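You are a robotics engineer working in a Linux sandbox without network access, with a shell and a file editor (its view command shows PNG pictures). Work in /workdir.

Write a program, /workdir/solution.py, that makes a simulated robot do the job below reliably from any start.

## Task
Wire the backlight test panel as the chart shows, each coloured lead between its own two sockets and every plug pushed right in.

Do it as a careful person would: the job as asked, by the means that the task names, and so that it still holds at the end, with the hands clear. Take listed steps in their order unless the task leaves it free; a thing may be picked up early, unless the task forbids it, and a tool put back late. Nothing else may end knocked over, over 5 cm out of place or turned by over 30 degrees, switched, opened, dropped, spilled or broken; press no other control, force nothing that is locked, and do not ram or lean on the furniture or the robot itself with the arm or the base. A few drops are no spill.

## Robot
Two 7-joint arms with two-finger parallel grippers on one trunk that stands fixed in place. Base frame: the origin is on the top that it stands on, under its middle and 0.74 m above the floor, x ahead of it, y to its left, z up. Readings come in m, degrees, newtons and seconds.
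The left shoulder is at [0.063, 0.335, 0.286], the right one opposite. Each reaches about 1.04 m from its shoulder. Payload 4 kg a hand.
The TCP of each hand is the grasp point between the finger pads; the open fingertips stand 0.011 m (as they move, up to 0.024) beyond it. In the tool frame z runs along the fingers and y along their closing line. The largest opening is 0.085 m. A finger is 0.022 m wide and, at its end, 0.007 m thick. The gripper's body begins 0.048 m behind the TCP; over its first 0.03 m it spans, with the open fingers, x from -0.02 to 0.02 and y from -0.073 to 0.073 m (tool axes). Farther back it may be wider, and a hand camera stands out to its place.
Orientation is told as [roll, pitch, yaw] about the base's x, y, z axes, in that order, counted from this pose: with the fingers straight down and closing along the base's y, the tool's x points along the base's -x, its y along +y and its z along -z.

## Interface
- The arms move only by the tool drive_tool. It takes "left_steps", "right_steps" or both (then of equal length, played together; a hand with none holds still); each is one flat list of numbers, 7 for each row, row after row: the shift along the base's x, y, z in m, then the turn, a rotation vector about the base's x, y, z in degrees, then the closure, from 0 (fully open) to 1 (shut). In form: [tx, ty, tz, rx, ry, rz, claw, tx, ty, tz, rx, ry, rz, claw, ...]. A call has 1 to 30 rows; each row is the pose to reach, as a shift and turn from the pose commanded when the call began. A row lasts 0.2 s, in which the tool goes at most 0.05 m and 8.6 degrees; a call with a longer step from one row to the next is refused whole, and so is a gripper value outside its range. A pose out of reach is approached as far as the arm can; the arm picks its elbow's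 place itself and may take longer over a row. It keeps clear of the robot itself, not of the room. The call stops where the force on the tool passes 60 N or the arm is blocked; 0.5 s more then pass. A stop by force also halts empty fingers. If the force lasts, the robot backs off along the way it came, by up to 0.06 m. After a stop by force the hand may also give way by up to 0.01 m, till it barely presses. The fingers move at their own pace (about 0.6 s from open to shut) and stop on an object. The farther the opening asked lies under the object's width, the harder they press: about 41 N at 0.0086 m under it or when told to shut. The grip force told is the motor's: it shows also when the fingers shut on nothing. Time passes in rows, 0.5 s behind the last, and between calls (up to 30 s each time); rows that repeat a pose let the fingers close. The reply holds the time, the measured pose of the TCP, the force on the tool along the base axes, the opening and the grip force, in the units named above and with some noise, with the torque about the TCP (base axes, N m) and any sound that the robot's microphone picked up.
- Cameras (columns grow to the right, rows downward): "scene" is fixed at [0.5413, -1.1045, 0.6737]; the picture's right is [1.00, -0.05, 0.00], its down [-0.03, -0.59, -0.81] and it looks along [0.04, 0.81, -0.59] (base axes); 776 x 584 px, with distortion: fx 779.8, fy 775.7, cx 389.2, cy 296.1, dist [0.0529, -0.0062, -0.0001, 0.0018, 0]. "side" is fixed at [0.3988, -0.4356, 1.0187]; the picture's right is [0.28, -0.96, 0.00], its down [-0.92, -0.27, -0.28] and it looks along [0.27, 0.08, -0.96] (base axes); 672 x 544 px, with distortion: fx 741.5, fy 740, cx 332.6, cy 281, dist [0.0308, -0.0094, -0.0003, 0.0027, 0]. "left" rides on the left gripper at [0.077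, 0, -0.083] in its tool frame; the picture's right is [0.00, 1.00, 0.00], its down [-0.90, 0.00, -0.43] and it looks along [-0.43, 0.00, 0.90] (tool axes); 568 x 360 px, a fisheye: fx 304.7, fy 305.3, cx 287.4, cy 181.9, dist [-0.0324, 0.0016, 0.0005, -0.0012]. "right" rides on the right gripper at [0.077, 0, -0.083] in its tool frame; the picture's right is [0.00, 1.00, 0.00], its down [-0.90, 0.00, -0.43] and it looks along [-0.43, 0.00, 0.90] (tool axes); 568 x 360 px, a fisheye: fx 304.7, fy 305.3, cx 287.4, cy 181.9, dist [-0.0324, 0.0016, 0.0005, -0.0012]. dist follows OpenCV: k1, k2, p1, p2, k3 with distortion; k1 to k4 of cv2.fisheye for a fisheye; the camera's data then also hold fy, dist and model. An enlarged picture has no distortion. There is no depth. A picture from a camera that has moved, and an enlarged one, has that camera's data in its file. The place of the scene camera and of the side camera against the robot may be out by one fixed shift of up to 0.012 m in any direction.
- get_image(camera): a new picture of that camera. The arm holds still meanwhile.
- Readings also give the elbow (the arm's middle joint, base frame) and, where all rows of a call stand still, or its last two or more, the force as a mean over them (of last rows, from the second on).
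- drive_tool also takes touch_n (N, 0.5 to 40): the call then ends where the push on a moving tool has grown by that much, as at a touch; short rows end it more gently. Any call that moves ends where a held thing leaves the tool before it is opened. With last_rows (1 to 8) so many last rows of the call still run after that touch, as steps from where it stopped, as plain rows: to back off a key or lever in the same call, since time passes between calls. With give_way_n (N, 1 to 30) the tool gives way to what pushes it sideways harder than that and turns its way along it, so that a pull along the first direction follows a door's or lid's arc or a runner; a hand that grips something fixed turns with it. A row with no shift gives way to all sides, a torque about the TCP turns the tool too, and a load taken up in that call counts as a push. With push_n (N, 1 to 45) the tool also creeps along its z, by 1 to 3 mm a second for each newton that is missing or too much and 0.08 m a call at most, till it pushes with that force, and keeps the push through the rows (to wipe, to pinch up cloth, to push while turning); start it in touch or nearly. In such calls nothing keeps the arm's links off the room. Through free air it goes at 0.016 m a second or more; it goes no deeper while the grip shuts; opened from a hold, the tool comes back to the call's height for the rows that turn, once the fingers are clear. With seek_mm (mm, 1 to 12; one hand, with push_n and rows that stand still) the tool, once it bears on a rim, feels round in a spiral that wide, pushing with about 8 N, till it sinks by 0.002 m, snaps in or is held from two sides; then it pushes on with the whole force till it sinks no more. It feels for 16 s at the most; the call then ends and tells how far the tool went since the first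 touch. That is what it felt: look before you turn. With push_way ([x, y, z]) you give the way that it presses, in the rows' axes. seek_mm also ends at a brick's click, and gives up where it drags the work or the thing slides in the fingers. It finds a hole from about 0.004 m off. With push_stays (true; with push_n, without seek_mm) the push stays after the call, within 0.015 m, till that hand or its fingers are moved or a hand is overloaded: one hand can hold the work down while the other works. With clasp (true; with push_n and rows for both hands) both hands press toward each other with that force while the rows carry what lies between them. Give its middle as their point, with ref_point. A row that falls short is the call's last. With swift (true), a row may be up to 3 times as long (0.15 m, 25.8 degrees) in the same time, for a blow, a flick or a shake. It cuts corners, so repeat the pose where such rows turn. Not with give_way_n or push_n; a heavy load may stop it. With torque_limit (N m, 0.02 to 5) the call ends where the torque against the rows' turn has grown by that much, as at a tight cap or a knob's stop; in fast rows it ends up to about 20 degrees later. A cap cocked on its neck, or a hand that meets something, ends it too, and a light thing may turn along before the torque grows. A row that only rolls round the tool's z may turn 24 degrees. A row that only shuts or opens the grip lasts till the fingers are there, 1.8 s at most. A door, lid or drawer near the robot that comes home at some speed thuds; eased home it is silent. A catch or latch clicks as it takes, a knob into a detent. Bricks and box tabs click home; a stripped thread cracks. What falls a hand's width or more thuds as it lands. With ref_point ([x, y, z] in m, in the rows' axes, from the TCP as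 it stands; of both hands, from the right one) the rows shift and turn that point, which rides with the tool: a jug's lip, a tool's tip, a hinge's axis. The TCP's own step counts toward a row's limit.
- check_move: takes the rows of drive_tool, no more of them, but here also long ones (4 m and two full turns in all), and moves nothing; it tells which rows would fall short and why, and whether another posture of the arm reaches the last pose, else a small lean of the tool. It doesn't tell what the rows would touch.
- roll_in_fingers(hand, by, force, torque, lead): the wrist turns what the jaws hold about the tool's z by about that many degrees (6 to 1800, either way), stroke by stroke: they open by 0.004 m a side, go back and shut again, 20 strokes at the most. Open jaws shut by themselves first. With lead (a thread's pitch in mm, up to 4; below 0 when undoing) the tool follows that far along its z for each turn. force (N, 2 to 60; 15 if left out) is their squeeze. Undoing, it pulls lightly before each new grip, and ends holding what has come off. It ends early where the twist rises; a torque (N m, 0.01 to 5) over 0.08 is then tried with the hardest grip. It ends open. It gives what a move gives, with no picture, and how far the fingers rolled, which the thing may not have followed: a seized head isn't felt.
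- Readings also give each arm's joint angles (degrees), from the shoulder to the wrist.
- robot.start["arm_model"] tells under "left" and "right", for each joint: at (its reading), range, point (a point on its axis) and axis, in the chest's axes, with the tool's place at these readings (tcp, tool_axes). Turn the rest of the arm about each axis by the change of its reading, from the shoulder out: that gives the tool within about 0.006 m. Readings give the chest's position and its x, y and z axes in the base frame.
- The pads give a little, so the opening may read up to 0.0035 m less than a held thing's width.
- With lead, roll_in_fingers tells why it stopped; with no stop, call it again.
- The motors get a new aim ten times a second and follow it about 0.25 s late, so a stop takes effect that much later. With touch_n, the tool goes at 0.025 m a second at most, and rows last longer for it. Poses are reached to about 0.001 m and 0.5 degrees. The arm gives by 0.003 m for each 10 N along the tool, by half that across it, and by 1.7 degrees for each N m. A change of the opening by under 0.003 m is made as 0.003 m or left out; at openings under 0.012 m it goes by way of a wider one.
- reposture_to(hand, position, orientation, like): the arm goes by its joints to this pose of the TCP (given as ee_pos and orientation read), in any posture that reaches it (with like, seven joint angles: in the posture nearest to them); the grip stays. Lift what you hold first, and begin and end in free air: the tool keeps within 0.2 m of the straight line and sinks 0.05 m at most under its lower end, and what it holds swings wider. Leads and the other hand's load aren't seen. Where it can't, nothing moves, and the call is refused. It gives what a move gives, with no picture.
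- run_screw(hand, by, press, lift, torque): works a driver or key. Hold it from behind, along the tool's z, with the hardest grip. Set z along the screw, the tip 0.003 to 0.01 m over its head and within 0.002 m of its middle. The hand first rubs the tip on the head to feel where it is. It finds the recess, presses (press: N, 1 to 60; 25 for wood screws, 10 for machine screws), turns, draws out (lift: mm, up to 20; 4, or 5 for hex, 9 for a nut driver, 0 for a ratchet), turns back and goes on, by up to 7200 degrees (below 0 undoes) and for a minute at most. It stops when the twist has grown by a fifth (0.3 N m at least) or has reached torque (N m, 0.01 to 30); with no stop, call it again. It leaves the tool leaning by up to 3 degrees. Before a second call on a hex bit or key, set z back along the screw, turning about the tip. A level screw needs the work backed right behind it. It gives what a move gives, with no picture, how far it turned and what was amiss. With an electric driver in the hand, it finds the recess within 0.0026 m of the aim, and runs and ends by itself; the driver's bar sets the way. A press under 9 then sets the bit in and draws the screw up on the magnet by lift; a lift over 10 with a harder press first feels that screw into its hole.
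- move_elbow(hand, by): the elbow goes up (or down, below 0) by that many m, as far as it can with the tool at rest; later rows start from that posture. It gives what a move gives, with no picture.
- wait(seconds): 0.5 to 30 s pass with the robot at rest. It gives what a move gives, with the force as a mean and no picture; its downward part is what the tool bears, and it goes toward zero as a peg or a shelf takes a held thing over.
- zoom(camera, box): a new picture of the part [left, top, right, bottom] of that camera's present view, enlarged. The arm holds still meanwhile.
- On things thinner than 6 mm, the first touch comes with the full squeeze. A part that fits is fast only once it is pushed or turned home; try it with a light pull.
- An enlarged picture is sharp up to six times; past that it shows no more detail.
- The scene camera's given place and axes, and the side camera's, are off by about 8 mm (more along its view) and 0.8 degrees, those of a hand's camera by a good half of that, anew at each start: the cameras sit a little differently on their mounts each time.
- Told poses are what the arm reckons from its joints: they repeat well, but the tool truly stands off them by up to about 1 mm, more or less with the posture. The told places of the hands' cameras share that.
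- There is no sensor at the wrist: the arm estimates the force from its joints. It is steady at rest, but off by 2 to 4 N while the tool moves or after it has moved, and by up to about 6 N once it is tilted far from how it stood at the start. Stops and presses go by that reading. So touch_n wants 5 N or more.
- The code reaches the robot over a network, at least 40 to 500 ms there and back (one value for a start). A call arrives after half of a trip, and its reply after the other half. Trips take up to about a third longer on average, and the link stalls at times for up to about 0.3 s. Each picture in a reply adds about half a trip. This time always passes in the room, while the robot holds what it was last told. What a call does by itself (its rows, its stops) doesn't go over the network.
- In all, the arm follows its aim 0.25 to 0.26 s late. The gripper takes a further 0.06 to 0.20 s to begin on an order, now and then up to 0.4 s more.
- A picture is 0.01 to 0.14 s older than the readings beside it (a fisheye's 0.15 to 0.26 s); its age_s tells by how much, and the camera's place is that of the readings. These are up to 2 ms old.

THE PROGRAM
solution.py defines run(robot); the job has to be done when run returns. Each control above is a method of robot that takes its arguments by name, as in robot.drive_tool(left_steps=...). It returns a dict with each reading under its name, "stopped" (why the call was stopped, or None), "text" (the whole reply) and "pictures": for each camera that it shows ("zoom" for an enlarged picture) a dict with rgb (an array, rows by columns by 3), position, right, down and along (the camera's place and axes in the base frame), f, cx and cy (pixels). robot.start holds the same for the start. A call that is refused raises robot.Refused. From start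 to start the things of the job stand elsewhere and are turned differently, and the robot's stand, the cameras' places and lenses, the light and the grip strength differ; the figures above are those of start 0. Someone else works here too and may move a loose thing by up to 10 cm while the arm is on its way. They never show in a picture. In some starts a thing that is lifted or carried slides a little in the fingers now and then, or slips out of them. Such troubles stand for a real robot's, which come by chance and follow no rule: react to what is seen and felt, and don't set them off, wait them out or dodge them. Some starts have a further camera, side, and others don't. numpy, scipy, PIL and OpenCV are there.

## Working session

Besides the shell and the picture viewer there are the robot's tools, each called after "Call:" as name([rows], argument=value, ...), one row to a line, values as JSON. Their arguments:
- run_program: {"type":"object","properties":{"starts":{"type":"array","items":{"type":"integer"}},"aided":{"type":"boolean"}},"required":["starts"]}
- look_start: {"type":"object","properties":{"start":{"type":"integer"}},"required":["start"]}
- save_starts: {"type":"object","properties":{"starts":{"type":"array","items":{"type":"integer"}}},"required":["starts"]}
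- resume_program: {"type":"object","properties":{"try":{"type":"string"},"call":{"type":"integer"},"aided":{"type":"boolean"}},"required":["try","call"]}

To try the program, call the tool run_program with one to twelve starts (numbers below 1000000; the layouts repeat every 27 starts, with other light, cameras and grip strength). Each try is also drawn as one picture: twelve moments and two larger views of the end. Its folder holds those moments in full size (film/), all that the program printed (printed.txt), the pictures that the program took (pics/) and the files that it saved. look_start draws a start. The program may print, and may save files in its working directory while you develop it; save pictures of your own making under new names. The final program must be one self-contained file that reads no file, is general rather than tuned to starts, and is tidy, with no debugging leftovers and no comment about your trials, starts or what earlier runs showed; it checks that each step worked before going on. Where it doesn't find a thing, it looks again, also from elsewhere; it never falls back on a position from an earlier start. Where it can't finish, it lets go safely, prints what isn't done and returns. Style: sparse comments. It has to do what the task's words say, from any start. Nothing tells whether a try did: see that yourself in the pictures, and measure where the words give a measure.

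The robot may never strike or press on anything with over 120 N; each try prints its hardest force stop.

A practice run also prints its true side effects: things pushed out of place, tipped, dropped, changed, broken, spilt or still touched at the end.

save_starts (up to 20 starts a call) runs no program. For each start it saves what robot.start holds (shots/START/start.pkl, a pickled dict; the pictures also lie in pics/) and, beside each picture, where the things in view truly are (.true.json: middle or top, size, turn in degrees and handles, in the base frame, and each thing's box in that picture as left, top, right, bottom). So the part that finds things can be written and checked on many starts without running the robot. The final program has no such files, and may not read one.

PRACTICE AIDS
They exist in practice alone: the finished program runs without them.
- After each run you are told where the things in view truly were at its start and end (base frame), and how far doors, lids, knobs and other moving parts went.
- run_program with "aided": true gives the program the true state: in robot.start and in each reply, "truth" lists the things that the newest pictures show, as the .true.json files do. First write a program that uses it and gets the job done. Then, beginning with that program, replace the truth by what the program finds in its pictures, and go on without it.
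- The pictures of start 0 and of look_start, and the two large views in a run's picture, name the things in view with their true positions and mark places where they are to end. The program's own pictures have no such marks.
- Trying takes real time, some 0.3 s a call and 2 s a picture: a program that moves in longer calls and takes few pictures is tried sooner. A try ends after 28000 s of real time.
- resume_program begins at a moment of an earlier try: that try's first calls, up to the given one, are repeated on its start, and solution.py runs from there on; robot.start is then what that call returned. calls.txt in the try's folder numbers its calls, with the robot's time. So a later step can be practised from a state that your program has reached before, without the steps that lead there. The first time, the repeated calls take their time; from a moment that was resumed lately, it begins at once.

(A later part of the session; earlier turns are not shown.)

```bash
cd /workdir && sed -n 420,860p src.py
```

```text
    v = np.zeros(6)
    for softness in (4, 2, 1, 0.5, 0.3):
        rims = [plug_outline(view, posed(v)) for view in views]
        if trusted:
            rims = [rim[trusted(rim)] for rim in rims]
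        for _ in range(4):
            off = off_edge(v)
            slopes = np.column_stack([(off_edge(v + 0.01 * e) - off) / 0.01 for e in np.eye(6)])
            weighted = slopes.T / (1 + (off / softness) ** 2)
            change = np.linalg.solve(weighted @ slopes + 0.3 * np.eye(6), weighted @ off + 0.3 * v)
            v -= change / max(1, abs(change).max())
    return posed(v), np.mean(abs(off_edge(v)) < 0.45 + 700 * views[0].pixel_size(guess.p))


def plug_along(middle, way):
    return Pose(middle + unit(way) * BODY / 2, axes(way, UP + 1e-3 * X))


def clear_of_pads(rim):
    return (abs(rim[:, 1]) < 0.005) | (rim[:, 2] < 0.003 - BODY)


def clear_of_collar(rim):
    return rim[:, 2] < -0.008


def best_fit(views, colour, guesses, slack, trusted=None):
    fits = [fit_plug(views, colour, guess, slack, trusted) for guess in guesses]
    return max(fits, key=lambda fit: fit[1], default=(None, 0))


def spot_plugs(views, colour, near):
    """Rough poses of what may be plugs of a colour lying on the table, and how well each fits."""
    fits = []
    for view in views:
        for ends in thick_parts(view, colour, near, 0.0042):
            a, b = (view.at_height(pixel, BODY_HALF) for pixel in ends)
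            if np.linalg.norm(b - a) < 0.05:
                guesses = [plug_along((a + b) / 2, way) for way in (b - a, a - b)]
                fits.append(best_fit([view], colour, guesses, (4, 6, 6, 20, 10, 20)))
    plugs = []
    for plug, share in sorted(fits, key=lambda fit: -fit[1]):
        if all(np.linalg.norm(middle_of(plug) - middle_of(other)) > 0.011 for other, _ in plugs):
            plugs.append((plug, share))
    return plugs


def standing_plug(view, colour, socket, facing):
    """The pose of the plug that stands in a socket, or None."""
    guesses = [Pose(socket + above * UP, axes(-UP, turn(UP, twist) @ facing))
               for above in (0, 0.005, 0.011) for twist in (0, -30, 30)]
    plug, share = best_fit([view], colour, guesses, (0.1, 0.05, 5, 0.5, 0.2, 15),
                           clear_of_collar if colour == "red" else None)
    return plug if share > 0.6 and plug.p[2] - socket[2] < PIN - 0.002 else None


def crossing(views, pixels):
    """The point nearest to the rays through the pixels, and how far it misses them."""
    rays = [view.ray(pixel) for view, pixel in zip(views, pixels)]
    across = [np.eye(3) - np.outer(ray, ray) for ray in rays]
    point = np.linalg.solve(sum(across), sum(a @ view.pose.p for a, view in zip(across, views)))
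    return point, np.linalg.norm(across[0] @ (point - views[0].pose.p))


def locate_plug(views, colour, near):
    """The full pose of the plug that two views show nearest to a place, or None."""
    found = []
    parts = [list(thick_parts(view, colour, near, 0.0045)) for view in views]
    for first, second in itertools.product(*parts):
        middle, miss = crossing(views, [first.mean(0), second.mean(0)])
        if miss > 0.005 or not -0.02 < middle[2] < 0.12:
            continue
        guesses = []
        for ends in (second, second[::-1]):
            a, b = (crossing(views, pair)[0] for pair in zip(first, ends))
            guesses += [plug_along(middle, way) @ Pose(R=turn(UP, roll))
                        for way in (b - a, a - b) for roll in (-20, 20)]
        plug, share = best_fit(views, colour, guesses, (6, 6, 6, 20, 20, 30))
        if share > 0.62:
            found.append(plug)
    return min(found, key=lambda plug: np.linalg.norm(middle_of(plug) - near), default=None)


def clutter_near(views, colour, plug):
    """Points round a plug that may be taken up by cords or other plugs."""
    middle = middle_of(plug)
    low = np.maximum(middle - (0.036, 0.036, 0.015), (-np.inf, -np.inf, 0.001))
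    points = lattice(low, middle + (0.036, 0.036, 0.02), 0.0015)
    points = points.reshape(len(points), -1, 3)
    seen = {name: np.array([view.sample(points, view.mask(name)) > 0 for view in views])
            for name in HUES}
    taken = seen[colour].all(0) & (np.linalg.norm(plug.local(points)[..., :2], axis=-1) > 0.013)
    for name in set(HUES) - {colour}:
        taken |= seen[name].any(0) & (seen[name] | seen[colour]).all(0)
    return points[taken]


# ---------------------------------------------------------------- arms

class Arm:
    """One arm. Rows count from the pose last commanded, so that pose is kept as the aim."""

    def __init__(self, robot, hand):
        self.robot, self.hand, self.reply = robot, hand, robot.start
        self.aim = self.measured()
        self.closure = 0.0
        self.heard = ""
        chest = Pose(robot.start["chest position"], np.transpose(robot.start["chest axes"]))
        self.shoulder = chest(robot.start["arm_model"][hand]["point"][1])

    def reading(self, name):
        return np.array(self.reply[f"{self.hand}_{name}"])

    def measured(self):
        turned = Rotation.from_euler("xyz", self.reading("orientation"), degrees=True)
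        return Pose(self.reading("ee_pos"), turned.as_matrix() @ FINGERS_DOWN)

    def stretch(self, pose):
        return np.linalg.norm(pose(-UP * WRIST_BACK) - self.shoulder)

    def spans(self, pose):
        return WRIST_REACH[0] < self.stretch(pose) < WRIST_REACH[1]

    def rows(self, poses):
        flat, last = [], np.zeros(3)
        for pose in poses:
            turned = Rotation.from_matrix(pose.R @ self.aim.R.T).as_rotvec(degrees=True)
            if np.linalg.norm(turned - last) > 180:
                turned -= 360 * unit(turned + 1e-9)
            flat += [*(pose.p - self.aim.p), *turned, self.closure]
            last = turned
        return {f"{self.hand}_steps": [float(value) for value in flat]}

    def play(self, poses, **options):
        """Runs the poses as rows; tells whether all of them ran."""
        for first in range(0, len(poses), 18):
            part = poses[first:first + 18]
            if not self.note(self.robot.drive_tool(**self.rows(part), **options), part[-1]):
                return False
        return True

    def note(self, reply, goal):
        self.reply = reply
        self.heard += str(reply.get("heard", ""))
        arrived = not reply["stopped"] and "out of reach" not in reply["text"]
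        self.aim = goal if arrived else self.measured()
        return arrived

    def route(self, goals):
        """For each leg, whether to roll the long way round; None if the arm can't get there."""
        legs = list(zip([self.aim] + goals, goals))
        turning = [np.trace(a.R.T @ b.R) < 2.95 for a, b in legs]
        choices = itertools.product(*[(False, True) if turns else (False,) for turns in turning])
        for ways in sorted(choices, key=lambda ways: ways[::-1]):
            poses = [pose for leg, way in zip(legs, ways) for pose in steps(*leg, 0.5, 35, way)]
            try:
                if "would fall short" not in self.robot.check_move(**self.rows(poses))["text"]:
                    return ways
            except self.robot.Refused:
                pass
        return None

    def line(self, goal, step=0.03, long_way=False, **options):
        return self.play(steps(self.aim, goal, step, 7.5, long_way) + [goal], **options)

    def move(self, goal, step=0.04, then=()):
        """Goes to the goal through free air, in a posture from which the later poses are reached."""
        for _ in range(3):
            ways = self.route([goal, *then])
            if ways is None:
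                break
            if self.line(goal, step, ways[0]):
                return
            if self.reply["stopped"]:
                raise Setback(f"a move ended early: {self.reply['stopped']}")
        raise OutOfReach("the arm does not reach there")

    def set_opening(self, opening):
        """The fingers go to this opening with the next move."""
        self.closure = 1 - opening / FULL_OPENING

    def grip(self, opening):
        self.set_opening(opening)
        self.play([self.aim] * 3)

    def holds_plug(self):
        return self.closure == 1 and 0.009 < self.reading("opening") < 0.0185


# ---------------------------------------------------------------- the job

class Job:
    def __init__(self, robot):
        self.robot = robot
        self.arm, self.helper = Arm(robot, "right"), Arm(robot, "left")
        self.lens = View(robot.start["pictures"]["right"])
        self.mount = self.arm.aim.inverse() @ self.lens.told
        self.mount_error, self.white = np.zeros(6), np.ones(3)
        self.panel = self.place = self.wiring = self.cords = self.held = None
        self.seated, self.doubtful = set(), set()
        self.failures, self.pushed, self.freeing = [], [], 0

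    def socket(self, index, above=0.0, before=0.0):
        return self.panel((SOCKET_X[index], -before, PANEL_TOP + above))

    def open_sockets(self, colour=None):
        return [k for k in range(8)
                if k not in self.seated and (colour is None or self.wiring[k] == colour)]

    # ---- looking

    def viewpoint(self, eye, target, spin=0):
        """The tool's pose that puts its camera at the eye, as steep as the field of view allows."""
        down = turn(UP, spin) @ -self.panel.y

        def camera(along):
            return Pose(eye, axes(along, np.cross(down, along)))

        straight = camera(target - eye)
        steep = straight.R.T @ (0.2 * down - UP)
        aside = np.clip(steep / steep[2], (-0.3, 0, 1), (0.3, 0.3, 1))
        return camera(straight.R @ aside) @ self.mount.inverse()

    def zoom(self, target, half):
        local = (self.arm.aim @ self.mount).nudged(self.mount_error).local(target)
        pixels = self.lens.image_of(local + half * np.array([X, -X, Y, -Y]))
        corners = np.clip([pixels.min(0), pixels.max(0)], 0, self.lens.rgb.shape[1::-1])
        reply = self.robot.zoom(camera="right", box=[int(round(v)) for v in corners.ravel()])
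        return View(reply["pictures"]["zoom"], self.mount_error, self.white)

    def whole_view(self):
        picture = self.robot.get_image(camera="right")["pictures"]["right"]
        return View(picture, self.mount_error, self.white)

    def look(self, eye, target, half, spin=0):
        self.arm.move(self.viewpoint(eye, target, spin))
        return self.zoom(target, half)

    def panel_candidates(self):
        def ranked(pictures):
            found = [find_panel(View(picture)) for picture in pictures.values()]
            return [pose for score, pose in sorted(found, key=lambda f: -f[0]) if score > 0.68]

        yield from ranked(self.robot.start["pictures"])
        for bearing in (0, 35, -35):
            place = self.arm.shoulder * (1, 1, 0) + turn(UP, bearing) @ (0.5, 0, 0.42)
            self.arm.move(Pose(place, turn(UP, bearing + 60) @ FINGERS_DOWN))
            for camera in ("right", "scene"):
                yield from ranked(self.robot.get_image(camera=camera)["pictures"])

    def measure_panel(self):
        for self.panel in self.panel_candidates():
            try:
                return self.calibrate_camera()
            except Setback as setback:
                print(f"Looking again: {setback}.")
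        raise Setback("the panel was not found")

    def calibrate_camera(self):
        """Looks at the sockets from all round, then from where the hand will be when it plugs."""
        def settle():
            if len(sightings) < 10:
                raise Setback("too few sockets were seen")
            error, panel, misfit = calibrate(self.panel, sightings)
            print("  calib", len(sightings), 1000 * error, panel.p, heading(panel), misfit)  # DEV
            if misfit > 1.0:
                raise Setback("the views of the sockets disagree")
            self.mount_error, self.panel = error, panel

        sightings, views = [], []
        for eye, x, spin in (((0.0, -0.18, 0.33), 0.1, -170), ((-0.05, -0.24, 0.24), -0.1, -160),
                             ((0.17, -0.1, 0.29), 0.1, -90), ((-0.12, -0.08, 0.28), -0.1, -20),
                             ((-0.1, -0.1, 0.3), 0.0, 50)):
            views.append(self.look(self.panel(eye), self.panel((x, 0, PANEL_TOP)), 0.115, spin))
            if len(views) == 1:
                self.panel = find_panel(self.whole_view())[1]
            sightings += socket_sightings(views[-1:], self.panel, 0.018)
        settle()
        table = self.panel(lattice((-0.18, -0.08, 0), (-0.02, -0.045, 0), 0.002)[:, :, 0])
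        grey = np.median(views[1].sample(table), axis=(0, 1))
        self.white = grey / grey[1]
        for module in (1, 2):
            target = self.panel((MODULE_X[module], 0, PANEL_TOP))
            self.arm.move(self.upright(USUAL_HOLD, target + 0.04 * UP), 0.03)
            close = socket_sightings([self.zoom(target, 0.04)], self.panel, 0.008)
            if not close:
                raise Setback("the panel has moved")
            sightings += 3 * close
        settle()

    def study_chart(self):
        readings = []
        for x, before in ((0, 0.1), (0.04, 0.13), (-0.08, 0.12), (0.12, 0.12), (0, 0.17)):
            target = self.panel((x, 0.2, 0.15))
            wiring = read_chart(self.look(self.panel((x, -before, 0.42)), target, 0.27), target)
            if wiring and wiring in readings:
                self.wiring = wiring
                return
            readings.append(wiring)
        raise Setback("the chart could not be read")

    def overlook(self, x=0.0, y=-0.11):
        return self.viewpoint(self.panel((x, y, 0.45)), self.panel((x, y - 0.1, 0)))

    def survey(self, x=0.0, y=-0.11):
        """Looks over the table, and brings the places of the panel and the cords up to date."""
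        self.arm.set_opening(FULL_OPENING)
        self.arm.move(self.overlook(x, y))
        views = [self.zoom(self.panel((x + side, y + 0.01, 0)), 0.2) for side in (-0.17, 0.17)]
        panel = fit_panel(self.panel, socket_sightings(views, self.panel, 0.005, self.seated))
        self.panel = panel or self.find_panel_again()
        self.cords = {colour: self.pieces(views, colour) for colour in HUES}
        return views

    def find_panel_again(self):
        self.arm.move(self.overlook(0, -0.01))
        _, rough = find_panel(self.whole_view())
        if np.linalg.norm(rough.p - self.panel.p) < 0.15:
            views = [self.zoom(rough((x, 0, PANEL_TOP)), 0.12) for x in (-0.1, 0.1)]
            panel = fit_panel(rough, socket_sightings(views, rough, 0.008, self.seated))
            if panel:
                return panel
        raise Setback("the panel's sockets are not in sight")

    def loose_plugs(self, views, colour):
        """The likeliest places of a lead's loose plugs, each with a doubt of 0 or more."""
        eye = views[0].pose.p
        known = [self.socket(k, BODY / 2) for k in self.seated if self.wiring[k] == colour]
        if colour == "red":
            known += list(self.panel(RED_MARKS))
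        found = []
        for plug, share in spot_plugs(views, colour, self.panel((0, -0.13, 0))):
            x, y, _ = self.panel.local(middle_of(plug))
            sight = unit(middle_of(plug) - eye)
            doubt = 20 * max(0, 0.65 - share)
            doubt += 1.5 * sum(np.linalg.norm(middle_of(plug) - p) < 0.02 for p in self.failures)
            doubt += 6 * any(np.linalg.norm(np.cross(p - eye, sight)) < 0.011 for p in known)
            if abs(x) < 0.45 and y < 0.14 and share > 0.25:
                found.append((plug, doubt))
        return sorted(found, key=lambda plug: plug[1])[:len(self.open_sockets(colour))]

    def pieces(self, views, colour):
        """The separate stretches in which a lead shows on the table, as points of the panel's frame."""
        area = lattice((-0.36, -0.32, 0.003), (0.33, 0.06, 0.003), 0.001)[:, :, 0]
        seen = sum(view.sample(self.panel(area), view.mask(colour)) for view in views) > 0
        labels, count = ndimage.label(seen & (gap_to_box(area, BOARD) > -0.003), np.ones((3, 3)))
        stretches = [area[labels == label] for label in range(1, count + 1)]
        return [points for points in stretches if len(points) > 60]

    def look_closely(self, colour, rough):
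        """The plug's full pose and the clutter beside it, from two views across its length."""
        target = middle_of(rough)
        across = unit(np.cross(rough.z, UP))
        eyes = [target + 0.29 * unit(UP + lean * turn(UP, bearing) @ X)
                for lean in (0.15, 0.45, 0.7) for bearing in range(0, 360, 20)]
        eyes = [eye for eye in eyes if self.panel.local(eye)[1] < 0.03
                and self.arm.spans(self.viewpoint(eye, target))]
        if len(eyes) < 2:
            raise Setback(f"a {colour} plug is out of reach")
        views = []
        for side in (across, -across, -1.6 * self.panel.y, 0 * across):
            wanted = target + 0.26 * UP + 0.11 * side
            eye = min(eyes, key=lambda eye: np.linalg.norm(eye - wanted) + sum(
                2 * max(0, 0.16 - np.linalg.norm(eye - view.pose.p)) for view in views))
            views.append(self.look(eye, target + 0.015 * UP, 0.065))
            for earlier in views[:-1]:
                plug = locate_plug([earlier, views[-1]], colour, target)
                if plug is not None and not any(
                        np.linalg.norm(plug.p - self.socket(k)) < 0.008 for k in self.seated):
                    return plug, clutter_near(views, colour, plug)
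        raise Setback(f"a {colour} plug is not where it was seen")

    # ---- planning

    def pinned(self, colour):
        """Whether the lead's cord runs under the panel's board."""
        ends = sum(gap_to_box(piece, BOARD).min() < 0.011 for piece in self.cords[colour])
        return ends > 1 and len(self.open_sockets(colour)) == 2

    def choose(self, views):
        """The next plug and its socket: begun leads first, then leads that lie on top."""
        options = []
        for colour in HUES:
            found, sockets = self.loose_plugs(views, colour), self.open_sockets(colour)
            pair = [plug for plug, doubt in found if doubt < 3]
            covered = len(self.cords[colour]) - 1 if len(sockets) == 2 else -3
            for (plug, doubt), k in itertools.product(found, sockets):
                cost = doubt + covered + self.awkwardness(plug, k, pair) + len(sockets) - len(pair)
                options.append((cost, plug, k))
        if not options:
            raise Setback("no loose plug is in sight")
        return min(options, key=lambda option: option[0])[1:]

    def awkwardness(self, plug, index, pair):
        """Low for leads near the panel whose other plug will be left lying well."""
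        here = self.panel.local(middle_of(plug))[:2]
        socket = np.array([SOCKET_X[index], 0])
        cost = 0.5 * np.linalg.norm(here - socket)
        for other in pair:
            if other is not plug:
                there = self.panel.local(middle_of(other))[:2]
                span = np.linalg.norm(there - socket)
                left_at = socket + (there - socket) * min(1, LEAD_SPAN / span)
                room = gap_to_box(np.append(left_at, BODY_HALF), BOARD)
                mate = next(k for k in self.open_sockets(self.wiring[index]) if k != index)
                crossed = (there[0] - here[0]) * (mate - index) < 0
                cost += 0.4 * crossed + 15 * max(0, 0.05 - room) + 2 * max(0, 0.17 - span)
                cost -= here[1] + there[1]
        return cost

    def room_for(self, points):
        """The least distance from the points to the panel, its plugs and the chart's place."""
        plugs = [((SOCKET_X[k] - 0.011, -0.011, 0), (SOCKET_X[k] + 0.011, 0.011, 0.09))
                 for k in self.seated]
        local = self.panel.local(points)
        return min(gap_to_box(local, box).min() for box in [BOARD, MODULES, FITTINGS, BEHIND] + plugs)

    def grips(self, plug, clutter):
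        """Ways to grip a loose plug, as (tool pose, opening), the best first."""
        level = Pose(plug.p, axes(plug.z, UP - 0.01 * self.panel.y))
        hands = {opening: hand_points(opening) for opening in (0.028, 0.021, 0.017)}
        options = []
        for roll, slant in itertools.product(range(-180, 180, 10), (68, 76, 60, 52, 83)):
            rolled = level @ Pose(R=turn(UP, roll))
            askew = np.arccos(min(1, max(abs(rolled.x @ plug.x), abs(rolled.x @ plug.y))))
            width = 2 * BODY_HALF + 0.0055 * np.sin(askew)
            for depth, opening in itertools.product((0.0045, 0.003, 0.0012), hands):
                tool = rolled @ grip_pose(slant, depth)
                if tool.z[2] > -0.25 or opening < width + 0.003 or not self.arm.spans(tool):
                    continue
                points = tool(hands[opening])
                if points[:, 2].min() < 0.0008:
                    continue
                room = self.room_for(points)
                sweep = ((-0.012, -opening / 2 - 0.008, 0), (0.012, opening / 2 + 0.008, FINGER_TIP))
                near = tool.local(clutter)
                caught = np.sum((gap_to_box(near, sweep) < 0) & (abs(near[:, 1]) > width / 2))
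                cost = (abs(slant - 68) / 16 + 2 * askew + abs(tool.y[2]) + 300 * (0.0045 - depth)
                        + 50 * (0.028 - opening) + 200 * max(0, 0.006 - room) + 0.3 * caught ** 0.5)
                if room > 0.0008:
                    options.append((cost, tool, opening))
```

```bash
cd /workdir && sed -n 860,1300p src.py
```

```text
                    options.append((cost, tool, opening))
        return [option[1:] for option in sorted(options, key=lambda option: option[0])]

    def upright(self, held, place):
        """The tool's pose that stands the held plug's body on the place, the hand to the front."""
        return Pose(place, axes(-UP, -self.panel.y)) @ Pose(held.p, axes(held.z, -UP)).inverse()

    def free_spots(self, colour, anchor, held):
        """Tool poses that lay the held plug on the open table, its cord toward the anchor."""
        others = [piece[::20] for name in set(HUES) - {colour} for piece in self.cords[name]]
        others = self.panel(np.vstack(others + [(0, 0, 0)]))
        options = []
        for place in self.panel(lattice((-0.22, -0.2, 0.01), (0.22, -0.1, 0.01), 0.02).reshape(-1, 3)):
            way = (place - anchor) * (1, 1, 0)
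            tool = plug_along(place, way) @ squared(held).inverse()
            tool = tool.shifted(max(0, 0.003 - tool(hand_points(0.026))[:, 2].min()) * UP)
            if self.arm.spans(tool) and self.room_for(tool(hand_points(0.026))) > 0.005:
                crowded = max(0, 0.04 - np.linalg.norm(others - place, axis=1).min())
                cost = 2 * crowded + 3 * max(0, abs(np.linalg.norm(way) - 0.2) - 0.03)
                options.append((cost + 0.1 * np.linalg.norm(tool.p - self.arm.aim.p), tool))
        return [tool for _, tool in sorted(options, key=lambda option: option[0])]

    # ---- handling

    def grasp(self, colour, plug, clutter, later):
        """Grips the plug, in a posture from which the arm reaches the poses later(tool, held)."""
        tried = []
        for tool, opening in self.grips(plug, clutter):
            if len(tried) > 8 or any(np.trace(tool.R.T @ other.R) > 2.985 for other in tried):
                continue
            tried.append(tool)
            held = tool.inverse() @ plug
            self.arm.set_opening(opening)
            with suppress(OutOfReach):
                self.arm.move(raised(tool, 0.11), then=[tool, *later(tool, held)])
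                break
        else:
            raise OutOfReach(f"there is no room to grip a {colour} plug")
        self.arm.line(raised(tool, 0.03))
        view = self.zoom(middle_of(plug), 0.035)
        again, share = fit_plug([view], colour, plug, (1, 1, 1, 3, 3, 5))
        moved = middle_of(again) - middle_of(plug)
        print("  pre", share, (1000 * moved).round(1), opening)  # DEV
        if share < 0.5 or np.linalg.norm(moved) > 0.004:
            raise Setback(f"a {colour} plug has moved")
        self.arm.line(tool.shifted((moved @ tool.y) * tool.y * (1, 1, 0)), 0.008)
        self.arm.grip(0)
        if not self.arm.holds_plug():
            raise Setback(f"the fingers missed a {colour} plug")
        self.held = held

    def pick(self, colour, plug, clutter, index):
        self.grasp(colour, plug, clutter, lambda tool, held: [
            raised(tool, 0.11), self.upright(held, self.socket(index, 0.06, 0.05)),
            self.upright(held, self.socket(index))])
        high = raised(self.arm.aim, 0.11)
        if not self.arm.line(high, 0.015, touch_n=7) or not self.arm.holds_plug():
            raise Setback(f"a {colour} plug did not come up freely")
        behind = self.panel.local(high.p)[1] + 0.06
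        if behind > 0.01:
            self.arm.line(high.shifted(-behind * self.panel.y), 0.02)

    def put_down(self, colour, anchor):
        clear = self.panel.local(self.arm.aim.p)
        self.arm.line(Pose(self.panel((clear[0], min(clear[1], -0.07), max(clear[2], 0.12))),
                           self.arm.aim.R), 0.015, touch_n=8)
        for tool in self.free_spots(colour, anchor, self.held)[:5]:
            with suppress(OutOfReach):
                self.arm.move(raised(tool, 0.1), 0.025, then=[tool])
                self.arm.line(raised(tool, 0.03), 0.02)
                self.arm.line(tool, 0.005, touch_n=6)
                break
        self.let_go()

    def let_go(self):
        """Opens the fingers and draws the hand back and up."""
        self.arm.grip(max(0.022, self.arm.reading("opening")))
        self.arm.line(self.arm.aim.shifted(-0.05 * self.arm.aim.z), 0.012)
        self.arm.line(self.arm.aim.shifted(0.08 * UP - 0.03 * self.arm.aim.z))

    def draw_out(self, colour, views, stroke):
        """Draws a cord that runs under the board to the front, by the plug beside the board."""
        found = [plug for plug, doubt in self.loose_plugs(views, colour) if doubt < 3]
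        if not found:
            raise Setback(f"no {colour} plug is in sight")
        rough = max(found, key=lambda plug: abs(self.panel.local(plug.p)[0]))
        plug, clutter = self.look_closely(colour, rough)
        boot = plug(-UP * (BODY + BOOT)) * (1, 1, 0)
        end = np.sign(self.panel.local(boot)[0])
        foot, way = self.panel(FRONT_FOOT * (end, 1, 1)), self.panel.R @ unit((0.35 * end, -1, 0))
        taut = min(np.linalg.norm(boot - foot), 0.18 - stroke)
        bend = np.degrees(np.arctan2(np.cross(plug.z, way)[2], plug.z @ way))

        def drawn(tool, share):
            return [Pose(foot + length * way + 0.014 * UP, turn(UP, share * bend)) @ tool.shifted(-boot)
                    for length in (taut, taut + stroke)]

        def is_free(path):
            sweep = [pose(hand_points(0.02)) for pose in steps(self.arm.aim, path[0], 0.02, 10)]
            return (all(self.arm.spans(pose.shifted(-0.05 * pose.z)) for pose in path)
                    and self.room_for(np.vstack(sweep)) > 0.003 and self.arm.route(path) == (False, False))

        self.grasp(colour, plug, clutter, lambda tool, _: drawn(tool, 0))
        paths = [drawn(self.arm.aim, share) for share in (1, 0.75, 0.5, 0.25, 0)]
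        self.arm.line(self.arm.aim.shifted(0.008 * UP), 0.004)
        for pose in next(filter(is_free, paths), paths[-1]):
            print("  turn", round(bend), round(heading(pose) - heading(self.arm.aim)))  # DEV
            self.arm.line(pose, 0.004, touch_n=20)
        print("  draw", self.panel.R.T @ self.arm.reading("contact_force"), self.arm.reply["stopped"])  # DEV
        self.arm.line(self.arm.measured().shifted(-0.004 * way - 0.008 * UP), 0.004)
        self.let_go()

    def reach_end(self, arm, end, place):
        """Sets one finger's pad beside an end of the panel; gives the tool in the panel's frame."""
        tools = []
        for lean, splay, roll in ((62, 5, 17), (50, 8, 18), (45, 20, 5), (20, 45, 0)):
            R = turn(X, lean) @ turn(Y, end * splay) @ axes(-UP, Y) @ turn(UP, end * roll)
            corner = R @ (-FINGER_HALF, end * FULL_OPENING / 2, OPEN_FINGER_TIP)
            tools.append(Pose((end * MODULES[1][0], -0.008, 0.026) - corner, R))
        arm.set_opening(FULL_OPENING)
        for tool in sorted(tools, key=lambda tool: arm.stretch(self.panel @ tool)):
            beside = tool.shifted(0.008 * end * X)
            with suppress(OutOfReach):
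                arm.move(raised(self.panel @ beside, 0.09), then=[self.panel @ beside, place @ beside])
                arm.line(self.panel @ beside, 0.015)
                return tool
        raise OutOfReach("an end of the panel is out of reach")

    def restore_panel(self):
        """Raises the panel's front between both hands and sets it back in its place."""
        def hold(panel, squeeze, lift=0.0):
            self.move_both({arm: panel @ tools[arm].shifted((-end * squeeze, 0, lift))
                            for arm, end in ends.items()})
            print("  both", *[((1000 * self.panel.R.T @ (a.measured().p - a.aim.p)).round(), (self.panel.R.T @ a.reading("contact_force")).round(), round(1000 * a.measured().p[2])) for a in ends])  # DEV

        here, there = self.panel, self.place.shifted(0.006 * self.place.y)
        ends, beside = {self.helper: -1, self.arm: 1}, {}
        try:
            for arm, end in ends.items():
                beside[arm] = self.reach_end(arm, end, there)
            tools = dict(beside)
            for squeeze in (0.008, 0.017, 0.026):
                hold(here, squeeze)
                # The bending arms also drag the pads across the ends; that drag is eased off.
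                for arm in ends:
                    drag = here.R.T @ arm.reading("contact_force") * (0, 1, 1)
                    tools[arm] = tools[arm].shifted(ARM_GIVE * drag)
            hold(here, 0.03, 0.017)
            hold(there, 0.03, 0.017)
            hold(there, 0.026)
            tools, self.panel = beside, self.place
            hold(self.place, -0.008, 0.002)
        finally:
            for arm in beside:
                arm.line(raised(arm.aim, 0.1), 0.02)
            self.park_helper()

    def move_both(self, goals):
        rows = {}
        for arm, goal in goals.items():
            change = Rotation.from_matrix(goal.R @ arm.aim.R.T).as_rotvec(degrees=True)
            rows |= arm.rows([Pose(arm.aim.p + t * (goal.p - arm.aim.p), turn(change, t) @ arm.aim.R)
                              for t in np.linspace(0.1, 1, 10)])
        reply = self.robot.drive_tool(**rows)
        for arm, goal in goals.items():
            arm.note(reply, goal)

    def free_lead(self, pinned, views):
        """The panel's end comes along when the cord is drawn, and is then lifted back over it."""
        self.freeing += 1
        self.place = self.place or self.panel
        feet = FRONT_FOOT * [(1, 1, 1), (-1, 1, 1)]
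        advance = np.max((self.place(feet) - self.panel(feet)) @ self.panel.y)
        print("free", round(advance, 3), pinned)  # DEV
        if pinned and advance < 0.04:
            self.draw_out(pinned[0], views, 0.055 - advance)
        elif advance > 0.018:
            self.restore_panel()
        else:
            self.place = None

    def see_held(self, colour, half):
        """Takes a picture of the held plug, and brings its pose in the tool's frame up to date."""
        if not self.arm.holds_plug():
            raise Setback(f"a {colour} plug slipped out")
        view = self.zoom((self.arm.aim @ self.held)(-UP * 0.004), half)
        tool = view.told @ self.mount.inverse()
        guess = tool @ squared(self.held)
        plug, share = fit_plug([view], colour, guess, (1, 1, 1, 2, 6, 5), clear_of_pads)
        if share < 0.85:
            slid = [guess.nudged((0, 0, shift, 0, tilt, 0))
                    for shift in (-0.006, 0, 0.006) for tilt in (-0.25, 0, 0.25)]
            plug, share = max((plug, share + 0.1),
                              best_fit([view], colour, slid, (4, 1, 4, 3, 12, 20), clear_of_pads),
                              key=lambda fit: fit[1])
        print("  held", round(share, 2), (1000 * guess.local(plug.p)).round(1), Rotation.from_matrix(guess.R.T @ plug.R).as_rotvec(degrees=True).round(1), self.arm.reading("opening"))  # DEV
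        if share < 0.55:
            raise Setback(f"a {colour} plug sits badly in the fingers")
        self.held = tool.inverse() @ plug
        return view

    def insert(self, colour, index):
        self.arm.move(self.upright(self.held, self.socket(index, 0.06, 0.05)), 0.025,
                      then=[self.upright(self.held, self.socket(index))])
        if not socket_sightings([self.see_held(colour, 0.06)], self.panel, 0.004, self.seated):
            raise Setback("the panel has moved")
        self.doubtful.add(index)
        for _ in range(3):
            self.arm.line(self.upright(self.held, self.socket(index, PIN + 0.012, -0.003)), 0.012)
            hole = find_socket(self.see_held(colour, 0.03), self.panel, index, 0.005)
            print("  hole", None if hole is None else (1000 * self.panel.R.T @ (hole - self.socket(index))).round(1))  # DEV
            home = self.upright(self.held, self.socket(index) if hole is None else hole)
            if self.enter(home):
                if self.press_home(home):
                    self.doubtful.remove(index)
                    self.seated.add(index)
                return self.let_go()
        raise Setback(f"a {colour} plug did not find its socket")

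    def enter(self, home):
        """Sets the pin into the socket, feeling for it if it lands on the rim."""
        def is_in():
            print("  enter", (1000 * self.panel.R.T @ (self.arm.measured().p - home.p)).round(1), self.arm.heard, str(self.arm.reply["stopped"])[30:60])  # DEV
            return self.arm.measured().p[2] - home.p[2] < PIN - 0.005

        self.arm.heard = ""
        self.arm.line(home.shifted((PIN + 0.003) * UP), 0.005)
        self.arm.line(home.shifted(0.005 * UP), 0.002, touch_n=16)
        if not is_in() and self.arm.holds_plug():
            self.arm.line(Pose(self.arm.measured().p + 0.001 * UP, home.R), 0.004)
            self.arm.play([self.arm.aim] * 2, push_n=12, push_way=[0, 0, -1], seek_mm=4)
            self.arm.aim = self.arm.measured()
        return is_in() and self.arm.holds_plug()

    def press_home(self, home):
        """Pushes harder step by step till the plug snaps home; tells whether it did."""
        start = Pose(self.arm.measured().p, home.R)
        depth, step, force = 0.0, 0.007, 0.0
        while force < 42 and depth < 0.045:
            snapped = "snap" in self.arm.heard
            depth += step
            # The wrist gives under the push; leaning against that keeps the pin from binding.
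            lean = turn(self.panel.x, -0.04 * (force + 8))
            ran = self.arm.line(Pose(start.p - depth * UP, lean @ start.R), 0.003)
            force = self.arm.reading("contact_force")[2]
            print("  push", round(1000 * depth), (1000 * self.panel.R.T @ (self.arm.measured().p - home.p)).round(1), (self.panel.R.T @ Rotation.from_matrix(self.arm.measured().R @ home.R.T).as_rotvec(degrees=True)).round(1), (self.panel.R.T @ self.arm.reading("contact_force")).round(), self.arm.heard, self.arm.reply["stopped"] or "")  # DEV
            if not ran or snapped or ("snap" in self.arm.heard and force > 18):
                break
            step = 0.004
        self.arm.line(Pose(self.arm.measured().p, home.R), 0.008)
        return "snap" in self.arm.heard

    def push_again(self, index, plug):
        """Takes a plug that stands proud by its boot, eases it and presses on its shoulders."""
        tool = self.upright(USUAL_HOLD, plug.p)
        corner = plug((0, 0, -BODY - 0.002)) + 0.002 * self.panel.y
        tool = tool.shifted(corner - tool((-FINGER_HALF, 0, FINGER_TIP)))
        proud = plug.p[2] - PANEL_TOP
        self.arm.set_opening(0.022)
        self.arm.move(tool.shifted(0.05 * UP - 0.08 * tool.z), then=[tool])
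        self.arm.line(tool.shifted(-0.04 * tool.z))
        self.arm.line(tool, 0.008)
        self.arm.grip(0)
        if proud < 0.0035:
            self.arm.line(tool.shifted(0.009 * UP), 0.003)
            self.arm.line(tool, 0.003)
        self.arm.heard = ""
        self.press_home(tool.shifted(-proud * UP))
        self.let_go()

    def plug_in(self, index, views):
        """The pose of the plug that the pictures show in a socket, the middle one of them."""
        collars = [(view, find_collar(view, self.panel, index, 0.003)) for view in views]
        found = [standing_plug(view, self.wiring[index], collar, self.panel.y)
                 for view, collar in collars if collar is not None]
        print("  insp", index, [None if p is None else round(1000 * (p.p[2] - PANEL_TOP), 1) for p in found])  # DEV
        found = sorted(filter(None, found), key=lambda plug: plug.p[2])
        return found[(len(found) - 1) // 2] if found else None

    def inspect(self):
        """Looks how the doubtful plugs stand in their sockets, and pushes those that are proud."""
        def is_home(index):
            limit = 0.001 if self.pushed.count(index) < 2 else 0.003
            return standing[index] is not None and standing[index].p[2] - PANEL_TOP < limit

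        for module, x in enumerate(MODULE_X):
            standing = {k: None for k in self.doubtful if k // 2 == module}
            views = []
            for eye in ((0.03, -0.18, 0.23), (0.09, -0.16, 0.25), (-0.05, -0.15, 0.27)):
                if all(map(is_home, standing)):
                    break
                with suppress(OutOfReach):
                    views.append(self.look(self.panel(eye + x * X), self.panel((x, 0, 0.06)), 0.05))
                    standing = {k: self.plug_in(k, views) for k in standing}
            for k, plug in standing.items():
                self.seated.discard(k)
                if plug is not None:
                    self.seated.add(k)
                if plug is None or is_home(k):
                    self.doubtful.remove(k)
                else:
                    self.pushed.append(k)
                    self.push_again(k, plug)

    def plug_next(self, views):
        rough, index = self.choose(views)
        colour = self.wiring[index]
        print(colour, index, self.panel.local(rough.p).round(3), "panel", self.panel.p[:2].round(3), round(heading(self.panel), 1))  # DEV
        mates = [self.socket(k) for k in self.seated if self.wiring[k] == colour]
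        try:
            self.pick(colour, *self.look_closely(colour, rough), index)
            self.insert(colour, index)
        except Setback as setback:
            print("FAILED", setback)  # DEV
            self.failures.append(middle_of(rough))
            if self.arm.holds_plug():
                self.put_down(colour, mates[0] if mates else rough(-0.25 * UP))
            raise

    def next_step(self, views):
        """Does what the table calls for next; tells whether the job is done and checked."""
        pinned = [colour for colour in HUES if self.pinned(colour)]
        if self.doubtful:
            self.inspect()
        elif (pinned or self.place) and self.freeing < 10:
            self.free_lead(pinned, views)
        elif self.open_sockets():
            self.plug_next(views)
        else:
            self.doubtful = set(range(8))
            self.inspect()
            return not self.doubtful and not self.open_sockets()
        return False

    def park_helper(self):
        aside = self.helper.shoulder + (0.33, -0.05, 0.1)
        self.helper.move(Pose(aside, turn(UP, 20) @ FINGERS_DOWN))

    def prepare(self):
        self.park_helper()
        self.measure_panel()
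        self.study_chart()
        print(self.wiring, self.white)  # DEV

    def wire(self):
        outlooks = ((0.0, -0.11), (-0.1, -0.14), (0.1, -0.14), (0.0, -0.05))
        setbacks = 0
        for _ in range(50):
            try:
                if setbacks > 12 or self.next_step(self.survey(*outlooks[setbacks // 2 % 4])):
                    return
                setbacks = 0
            except Setback as setback:
                print(f"Trying again: {setback}.")
                setbacks += 1
                self.withdraw()

    def withdraw(self):
        if self.arm.closure > 0 and self.arm.aim.p[2] < 0.14:
            self.let_go()

    def report(self):
        for k, name in enumerate(SOCKET_NAMES):
            if k not in self.seated:
                print(f"Not done: {name} has no plug.")
            elif k in self.doubtful:
                print(f"Not done: the plug in {name} was not seen to be right in.")
        if not self.open_sockets() and not self.doubtful:
            print("All four leads are wired as the chart shows.")


def run(robot):
    job = Job(robot)
    try:
        job.prepare()
        job.wire()
    except (Setback, robot.Refused) as trouble:
        print(f"Giving up: {trouble}.")
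        job.withdraw()
    job.report()
```

```bash
cd /workdir && ls runs | tail -12 && cat dev/calls.py && cat dev/lib.py && cat dev/x1.py && cat dev/tail.py && cat dev/res.py && cat dev/mk.sh && cat dev/rep.py
```

```text
019_start6
020_start1
020_start24
020_start6
020_start7
021_start28
021_start33
021_start34
021_start51
022_start60
022_start61
022_start78
from lib import *
L=load(sys.argv[1])
for i in range(int(sys.argv[2]),min(len(L),int(sys.argv[3])+1)):
    n,t,k,q=L[i]; h='left' if 'left_steps' in k else 'right'
    x=[l[:150] for l in q['text'].split('\n') if not l.startswith(('left_','chest','t:','right_','taken')) and 'joints allow' not in l and 'of its own' not in l]
    print(i,n[:5],t[-30:],len(k.get(h+'_steps',[]))//7 or '',*([np.round(q[h+'_ee_pos'],3),np.round(q[h+'_joint angles']).astype(int),np.round(q[h+'_contact_force']).astype(int),q[h+'_opening']] if h+'_ee_pos' in q else []),*x)
import sys,pickle,glob,cv2,numpy as np; sys.path[:0]=['/workdir','/workdir/dev']
from mont import mont
np.set_printoptions(suppress=True,precision=4,linewidth=200)
def rundir(r): return sorted(glob.glob(f'/workdir/runs/*{r}'))[-1] if r!='-' else sorted(glob.glob('/workdir/runs/*'))[-1]
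def load(r): return pickle.load(open(rundir(r)+'/log.pkl','rb'))
import functools
@functools.lru_cache(None)
def _files(r):
    F=sorted(f for f in glob.glob(rundir(r)+'/pics/*.png') if not f.split('/')[-1].startswith('000_'))
    F.sort(key=lambda f:int(f.split('/')[-1].split('_')[0]))
    I=[i for i,e in enumerate(load(r)) if i and e[3]['pictures']]
    if len(I)!=len(F): print('picture count mismatch',len(I),len(F))
    return dict(zip(I,F))
def img(r,i): return cv2.imread(_files(r)[i])
def pic(r,L,i): return dict(list(L[i][3]['pictures'].values())[0],rgb=img(r,i)[:,:,::-1])


def run(robot):
    job = Job(robot)
    job.prepare()
    for _ in range(7):
        views = job.survey()
        pinned = [c for c in HUES if job.pinned(c)]
        if not pinned and not job.place: break
        job.free_lead(pinned, views)
    print("panel", job.panel.p, heading(job.panel))


import pickle, sys, traceback
_run = run
_jobs = []
_init = Job.__init__
def _new(self, robot): _jobs.append(self); _init(self, robot)
Job.__init__ = _new
def _plain(v):
    if isinstance(v, Pose): return ('#Pose', v.p.tolist(), v.R.tolist())
    if isinstance(v, np.ndarray): return ('#arr', v.tolist())
    if isinstance(v, np.generic): return v.item()
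    if isinstance(v, View): return ('#View', {k: _plain(x) for k, x in v.data.items() if k != 'rgb'}, v.rgb.shape)
    if isinstance(v, (Arm, Job)): return ('#' + type(v).__name__, {k: _plain(x) for k, x in v.__dict__.items() if k not in ('robot', 'reply') and not (isinstance(x, np.ndarray) and x.size > 500)})
    if isinstance(v, (list, tuple)): return type(v)(_plain(x) for x in v)
    if isinstance(v, dict): return {k: _plain(x) for k, x in v.items()}
    if isinstance(v, set): return set(v)
    return v
class _Proxy:
    def __init__(s, r): s.r=r; s.start=r.start; s.Refused=r.Refused; s.log=[('start','',{},r.start)]; s.states=[]
    def __getattr__(s, name):
        def f(**k):
            tag='/'.join(x.name for x in traceback.extract_stack()[:-1] if x.filename.endswith('solution.py') and x.name not in('run','wire','<listcomp>','zoom','play','plug_next'))
            state=_plain(_jobs[0]) if _jobs else None
            r=getattr(s.r,name)(**k); q=dict(r)
            s.states.append(state)
            q['pictures']={c:dict(p,rgb=None) for c,p in r['pictures'].items()}
            s.log.append((name,tag,k,q)); return r
        return f
def run(robot):
    global print
    p=_Proxy(robot); out=open('out.txt','w'); import builtins
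    np.set_printoptions(suppress=True,precision=4,linewidth=200)
    def print(*a): builtins.print(f'[{len(p.log)-1}]',*a,file=out,flush=True)
    try: _run(p)
    except Exception: print(traceback.format_exc()); builtins.print('EXC')
    finally:
        p.log[0]=('start','',{},dict(robot.start,pictures={c:dict(q,rgb=None) for c,q in robot.start['pictures'].items()})); pickle.dump(p.log,open('log.pkl','wb')); pickle.dump(p.states,open('states.pkl','wb'))
# res.py RUN CALL code.py : builds solution.py that restores the Job as it was after that call and runs go(job) from code.py
from lib import *
import os
r,c=sys.argv[1],int(sys.argv[2])
st=pickle.load(open(rundir(r)+'/states.pkl','rb'))[c]
open('/workdir/dev/_x.py','w').write(f'''

def _back(v, robot):
    if isinstance(v, tuple) and v and isinstance(v[0], str) and v[0][0] == '#':
        if v[0] == '#Pose': return Pose(v[1], np.array(v[2]))
        if v[0] == '#arr': return np.array(v[1])
        if v[0] == '#View': return View(dict(_back(v[1], robot), rgb=np.zeros(v[2])))
        o = object.__new__(globals()[v[0][1:]]); o.__dict__.update(_back(v[1], robot), robot=robot, reply=robot.start); return o
    if isinstance(v, (list, tuple)): return type(v)(_back(x, robot) for x in v)
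    if isinstance(v, dict): return {{k: _back(x, robot) for k, x in v.items()}}
    return v
def run(robot):
    job = _back({st!r}, robot); _jobs.append(job)
    if 'right_ee_pos' not in robot.start: job.arm.reply = job.helper.reply = robot.wait(seconds=0.5)
    go(job)
'''+open(sys.argv[3]).read())
os.system('sh /workdir/dev/mk.sh dev/_x.py')
cd /workdir; cat src.py $1 dev/tail.py > solution.py; python3 -c "import solution"
# rep.py RUNNO [v]: summary of runs
from lib import *
import re
for d in sorted(glob.glob(f'/workdir/runs/{sys.argv[1]}*'),key=lambda d:int(d.split('start')[-1])):
    T=open(d+'/out.txt').read().split('\n'); print('==',d.split('/')[-1]); line=''
    for j,l in enumerate(T):
        m=re.match(r'\[(\d+)\] (red|blue|green|yellow) (\d)',l)
        if m: line+=f' {m[1]}:{m[2][0]}{m[3]}'
        elif '  push' in l:
            if '  push' not in T[j+1]:
                v=[[float(x) for x in g.split()] for g in re.findall(r'\[([^\]]*)\]',l)[1:4]]
                line+=f"({v[0][2]:.0f}mm,{v[2][2]:.0f}N{'' if 'snap' in l else ' NOSNAP'})"
        elif '  enter' in l: line+='S' if 'sank' in l else ''
        elif '  held' in l:
            v=[[float(x) for x in g.split()] for g in re.findall(r'\[([^\]]*)\]',l)[1:3]]
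            if np.linalg.norm(v[0])>4 or np.linalg.norm(v[1])>10 or float(l.split()[2])<0.8: line+=f'<slid {l.split()[2]} {np.linalg.norm(v[0]):.0f}mm {np.linalg.norm(v[1]):.0f}d>'
        elif 'hole None' in l: line+='<nohole>'
        elif '  insp' in l:
            g=l.split('insp ')[1].replace('np.float64','').replace('(','').replace(')','').replace(' ','')
            if not re.fullmatch(r'\d\[(-\d\.\d|0\.\d)\]',g): line+=' i'+g
        elif any(x in l for x in ('  pre','  hole','  calib',"'red'",'FAILED')) or not l: pass
        else: print(line+'\n  '+l[:170] if line else '  '+l[:170]); line=''
    print(line)
```

```bash
cd /workdir && for s in 61 78; do echo == $s; sed 's/array//g;s/[(),]//g;s/  */ /g' runs/022_start$s/out.txt | cut -c1-150 | head -50; done
```

```text
== 61
[18] calib 26 [ 1.2446 2.8673 -3.0202 2.1435 2.733 -1.4589] [ 0.6957 -0.2938 0. ] -44.91032515900821 0.2668406770479697
[24] calib 38 [ 1.052 3.2982 -3.1154 3.4935 3.2923 -1.3665] [ 0.6957 -0.2938 0. ] -44.90617121446683 0.17793002360302482
[30] ['red' 'blue' 'red' 'yellow' 'green' 'blue' 'yellow' 'green'] [1.0052 1. 1.0627]
[34] free 0.0 ['yellow']
[44] pre 1.0 [ 1.2 0.6 -0.3] 0.028
[48] turn -87 -44
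[50] turn -87 0
[51] draw [-6.2164 8.2071 -1.5 ] None
[64] free 0.052 ['yellow']
[72] both [-7. 0. -2.] [-12. -1. 3.] 64 [ 8. -0. 1.] [12. 6. -2.] 54
[73] both [-15. 1. -4.] [-25. -1. 6.] 63 [17. -4. 2.] [20. 5. -2.] 54
[74] both [-23. 2. -9.] [-39. -2. 5.] 62 [25. -7. 3.] [30. 5. -2.] 54
[75] both [0. 0. 0.] [ 0. -0. -0.] 62 [0. 0. 0.] [ 3. 4. -1.] 61
[76] both [0. 0. 0.] [ 1. -0. -1.] 70 [0. 0. 0.] [1. 3. 0.] 64
[77] both [-20. -3. -5.] [-38. -8. 8.] 69 [30. -9. 14.] [27. 4. 10.] 63
[78] both [ 2. -1. 0.] [ 2. 1. -1.] 68 [ 1. -1. -0.] [ 0. 2. -1.] 54
[92] free 0.023 ['yellow']
[102] pre 1.0 [ 0.9 -0.6 0.1] 0.028
[106] turn -41 -10
[107] turn -41 0
[108] draw [-2.3552 8.213 -1.2 ] None
[121] free 0.051 ['yellow']
[129] both [-7. 0. -1.] [-18. -5. 2.] 64 [ 8. -3. -0.] [ 9. 7. -3.] 53
[130] both [-14. 4. -3.] [-31. -4. 3.] 64 [17. -6. 1.] [18. 4. -1.] 52
[131] both [-22. 7. -6.] [-38. -7. 4.] 63 [26. -9. 2.] [27. 6. -3.] 52
[132] both [-25. 14. -17.] [-29. -2. -7.] 72 [ 30. -12. -3.] [ 32. 3. -10.] 62
[133] both [0. 0. 0.] [-4. -3. 1.] 80 [0. 0. 0.] [-0. 2. -0.] 64
[134] both [0. 0. 0.] [-1. -1. 0.] 78 [0. 0. 0.] [ 1. 2. -1.] 62
[135] both [ 0. -1. -1.] [ 2. -1. -1.] 67 [ 5. -1. 4.] [7. 3. 2.] 59
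[149] free 0.023 ['yellow']
[159] pre 1.0 [ 0.7 -0.9 0.5] 0.028
[163] turn -36 0
[164] turn -36 0
[165] draw [-8.1195 6.8259 1. ] None
[173] free 0.023 ['yellow']
[183] pre 1.0 [ 1.1 -0.5 0.2] 0.021
[187] turn -47 -12
[188] turn -47 0
[189] draw [-0.2375 1.9707 2.2 ] None
[197] free 0.023 []
[205] both [-6. -1. -1.] [-16. -4. 2.] 64 [ 8. -1. 1.] [12. 8. -3.] 54
[206] both [-14. 2. -3.] [-32. -3. 3.] 64 [17. -6. 2.] [20. 6. -3.] 53
[207] both [-19. 4. -7.] [-41. -2. 1.] 63 [ 29. -10. 4.] [26. 3. -1.] 52
[208] both [0. 0. 0.] [-3. -2. 1.] 73 [0. 0. 0.] [0. 2. 0.] 62
[209] both [0. 0. 0.] [-2. -0. 1.] 76 [0. 0. 0.] [-1. 2. -1.] 62
[210] both [0. 0. 0.] [-2. -1. 0.] 73 [0. 0. 0.] [-1. 4. -1.] 60
[211] both [ 0. -0. 0.] [ 1. -1. -0.] 68 [ 7. -2. 4.] [9. 5. 2.] 59
[216] panel [ 0.6957 -0.2936 0. ] -44.95742734826126
== 78
[18] calib 25 [-2.1161 1.7649 -4.1731 0.1558 -2.899 0.1384] [ 0.6906 -0.2945 0. ] -44.52782426859068 0.28661852433951324
[24] calib 37 [-2.5836 3.2252 -4.4743 4.784 -1.5673 0.2551] [ 0.6906 -0.2944 0. ] -44.505839821257126 0.31376508541187753
[30] ['red' 'blue' 'red' 'yellow' 'green' 'blue' 'yellow' 'green'] [1.0785 1. 0.9827]
[34] free 0.0 ['yellow']
[44] pre 1.0 [-0.9 -0.6 -1.5] 0.028
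[48] turn -87 -44
[51] turn -87 0
[52] draw [-6.8862 4.5913 -4.6 ] None
[65] free 0.058 ['yellow']
[73] both [-8. 0. -2.] [-13. -4. 7.] 64 [ 7. -1. -0.] [ 8. -0. -5.] 53
[74] both [-16. 3. -7.] [-28. -2. 6.] 63 [16. -2. 3.] [19. 3. -3.] 52
[75] both [-23. 5. -11.] [-39. -1. 4.] 63 [25. -5. 4.] [28. 3. -3.] 52
[76] both [0. 0. 0.] [-1. -4. 3.] 66 [0. 0. 0.] [-0. -1. -3.] 57
[77] both [0. 0. 0.] [-2. -4. 3.] 75 [0. 0. 0.] [-0. -1. -1.] 63
[78] both [-19. -0. -3.] [-38. -9. 13.] 74 [31. -8. 15.] [25. -2. 8.] 60
[79] both [ 1. -1. 2.] [-0. -5. 2.] 69 [ 1. -1. -0.] [-0. -2. -2.] 55
[93] free 0.034 ['yellow']
[103] pre 1.0 [-0.4 0.5 -1.7] 0.017
[107] turn -40 -10
[108] turn -40 0
[109] draw [-2.2783 4.8641 -2.9 ] None
[117] free 0.045 ['yellow']
[125] both [-7. -1. -0.] [-19. -8. 6.] 65 [ 8. -2. 1.] [ 9. 1. -6.] 54
[126] both [-14. 4. -5.] [-33. -5. 3.] 64 [18. -4. 4.] [19. 3. -3.] 53
[127] both [-20. 7. -8.] [-39. -4. 5.] 64 [28. -7. 5.] [27. 2. -1.] 52
[128] both [0. 0. 0.] [-2. -5. 3.] 76 [0. 0. 0.] [ 1. -3. -2.] 62
[129] both [0. 0. 0.] [-6. -6. 5.] 79 [0. 0. 0.] [-1. -2. -1.] 63
[130] both [0. 0. 0.] [-4. -4. 7.] 80 [0. 0. 0.] [ 1. -3. -2.] 60
[131] both [ 0. -1. -1.] [ 1. -4. 4.] 66 [ 6. -3. 3.] [ 6. -5. 0.] 58
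[145] free 0.032 ['yellow']
[155] pre 1.0 [-0.1 -0.2 -0.8] 0.028
[159] turn -34 -9
[160] turn -34 0
[161] draw [-5.0402 3.352 -3.5 ] None
[169] free 0.032 ['yellow']
[179] pre 1.0 [ 0.6 1.4 -1.6] 0.028
[183] turn -44 -22
[184] turn -44 0
[185] draw [-4.6546 4.0957 -2.5 ] None
[193] free 0.032 ['yellow']
[203] pre 1.0 [-0.7 -0.6 0.2] 0.028
[207] turn -41 -20
[208] turn -41 0
[209] draw [-5.9096 4.7882 -2.7 ] None
[213] panel [ 0.6862 -0.3165 0. ] -48.72381827540158
```

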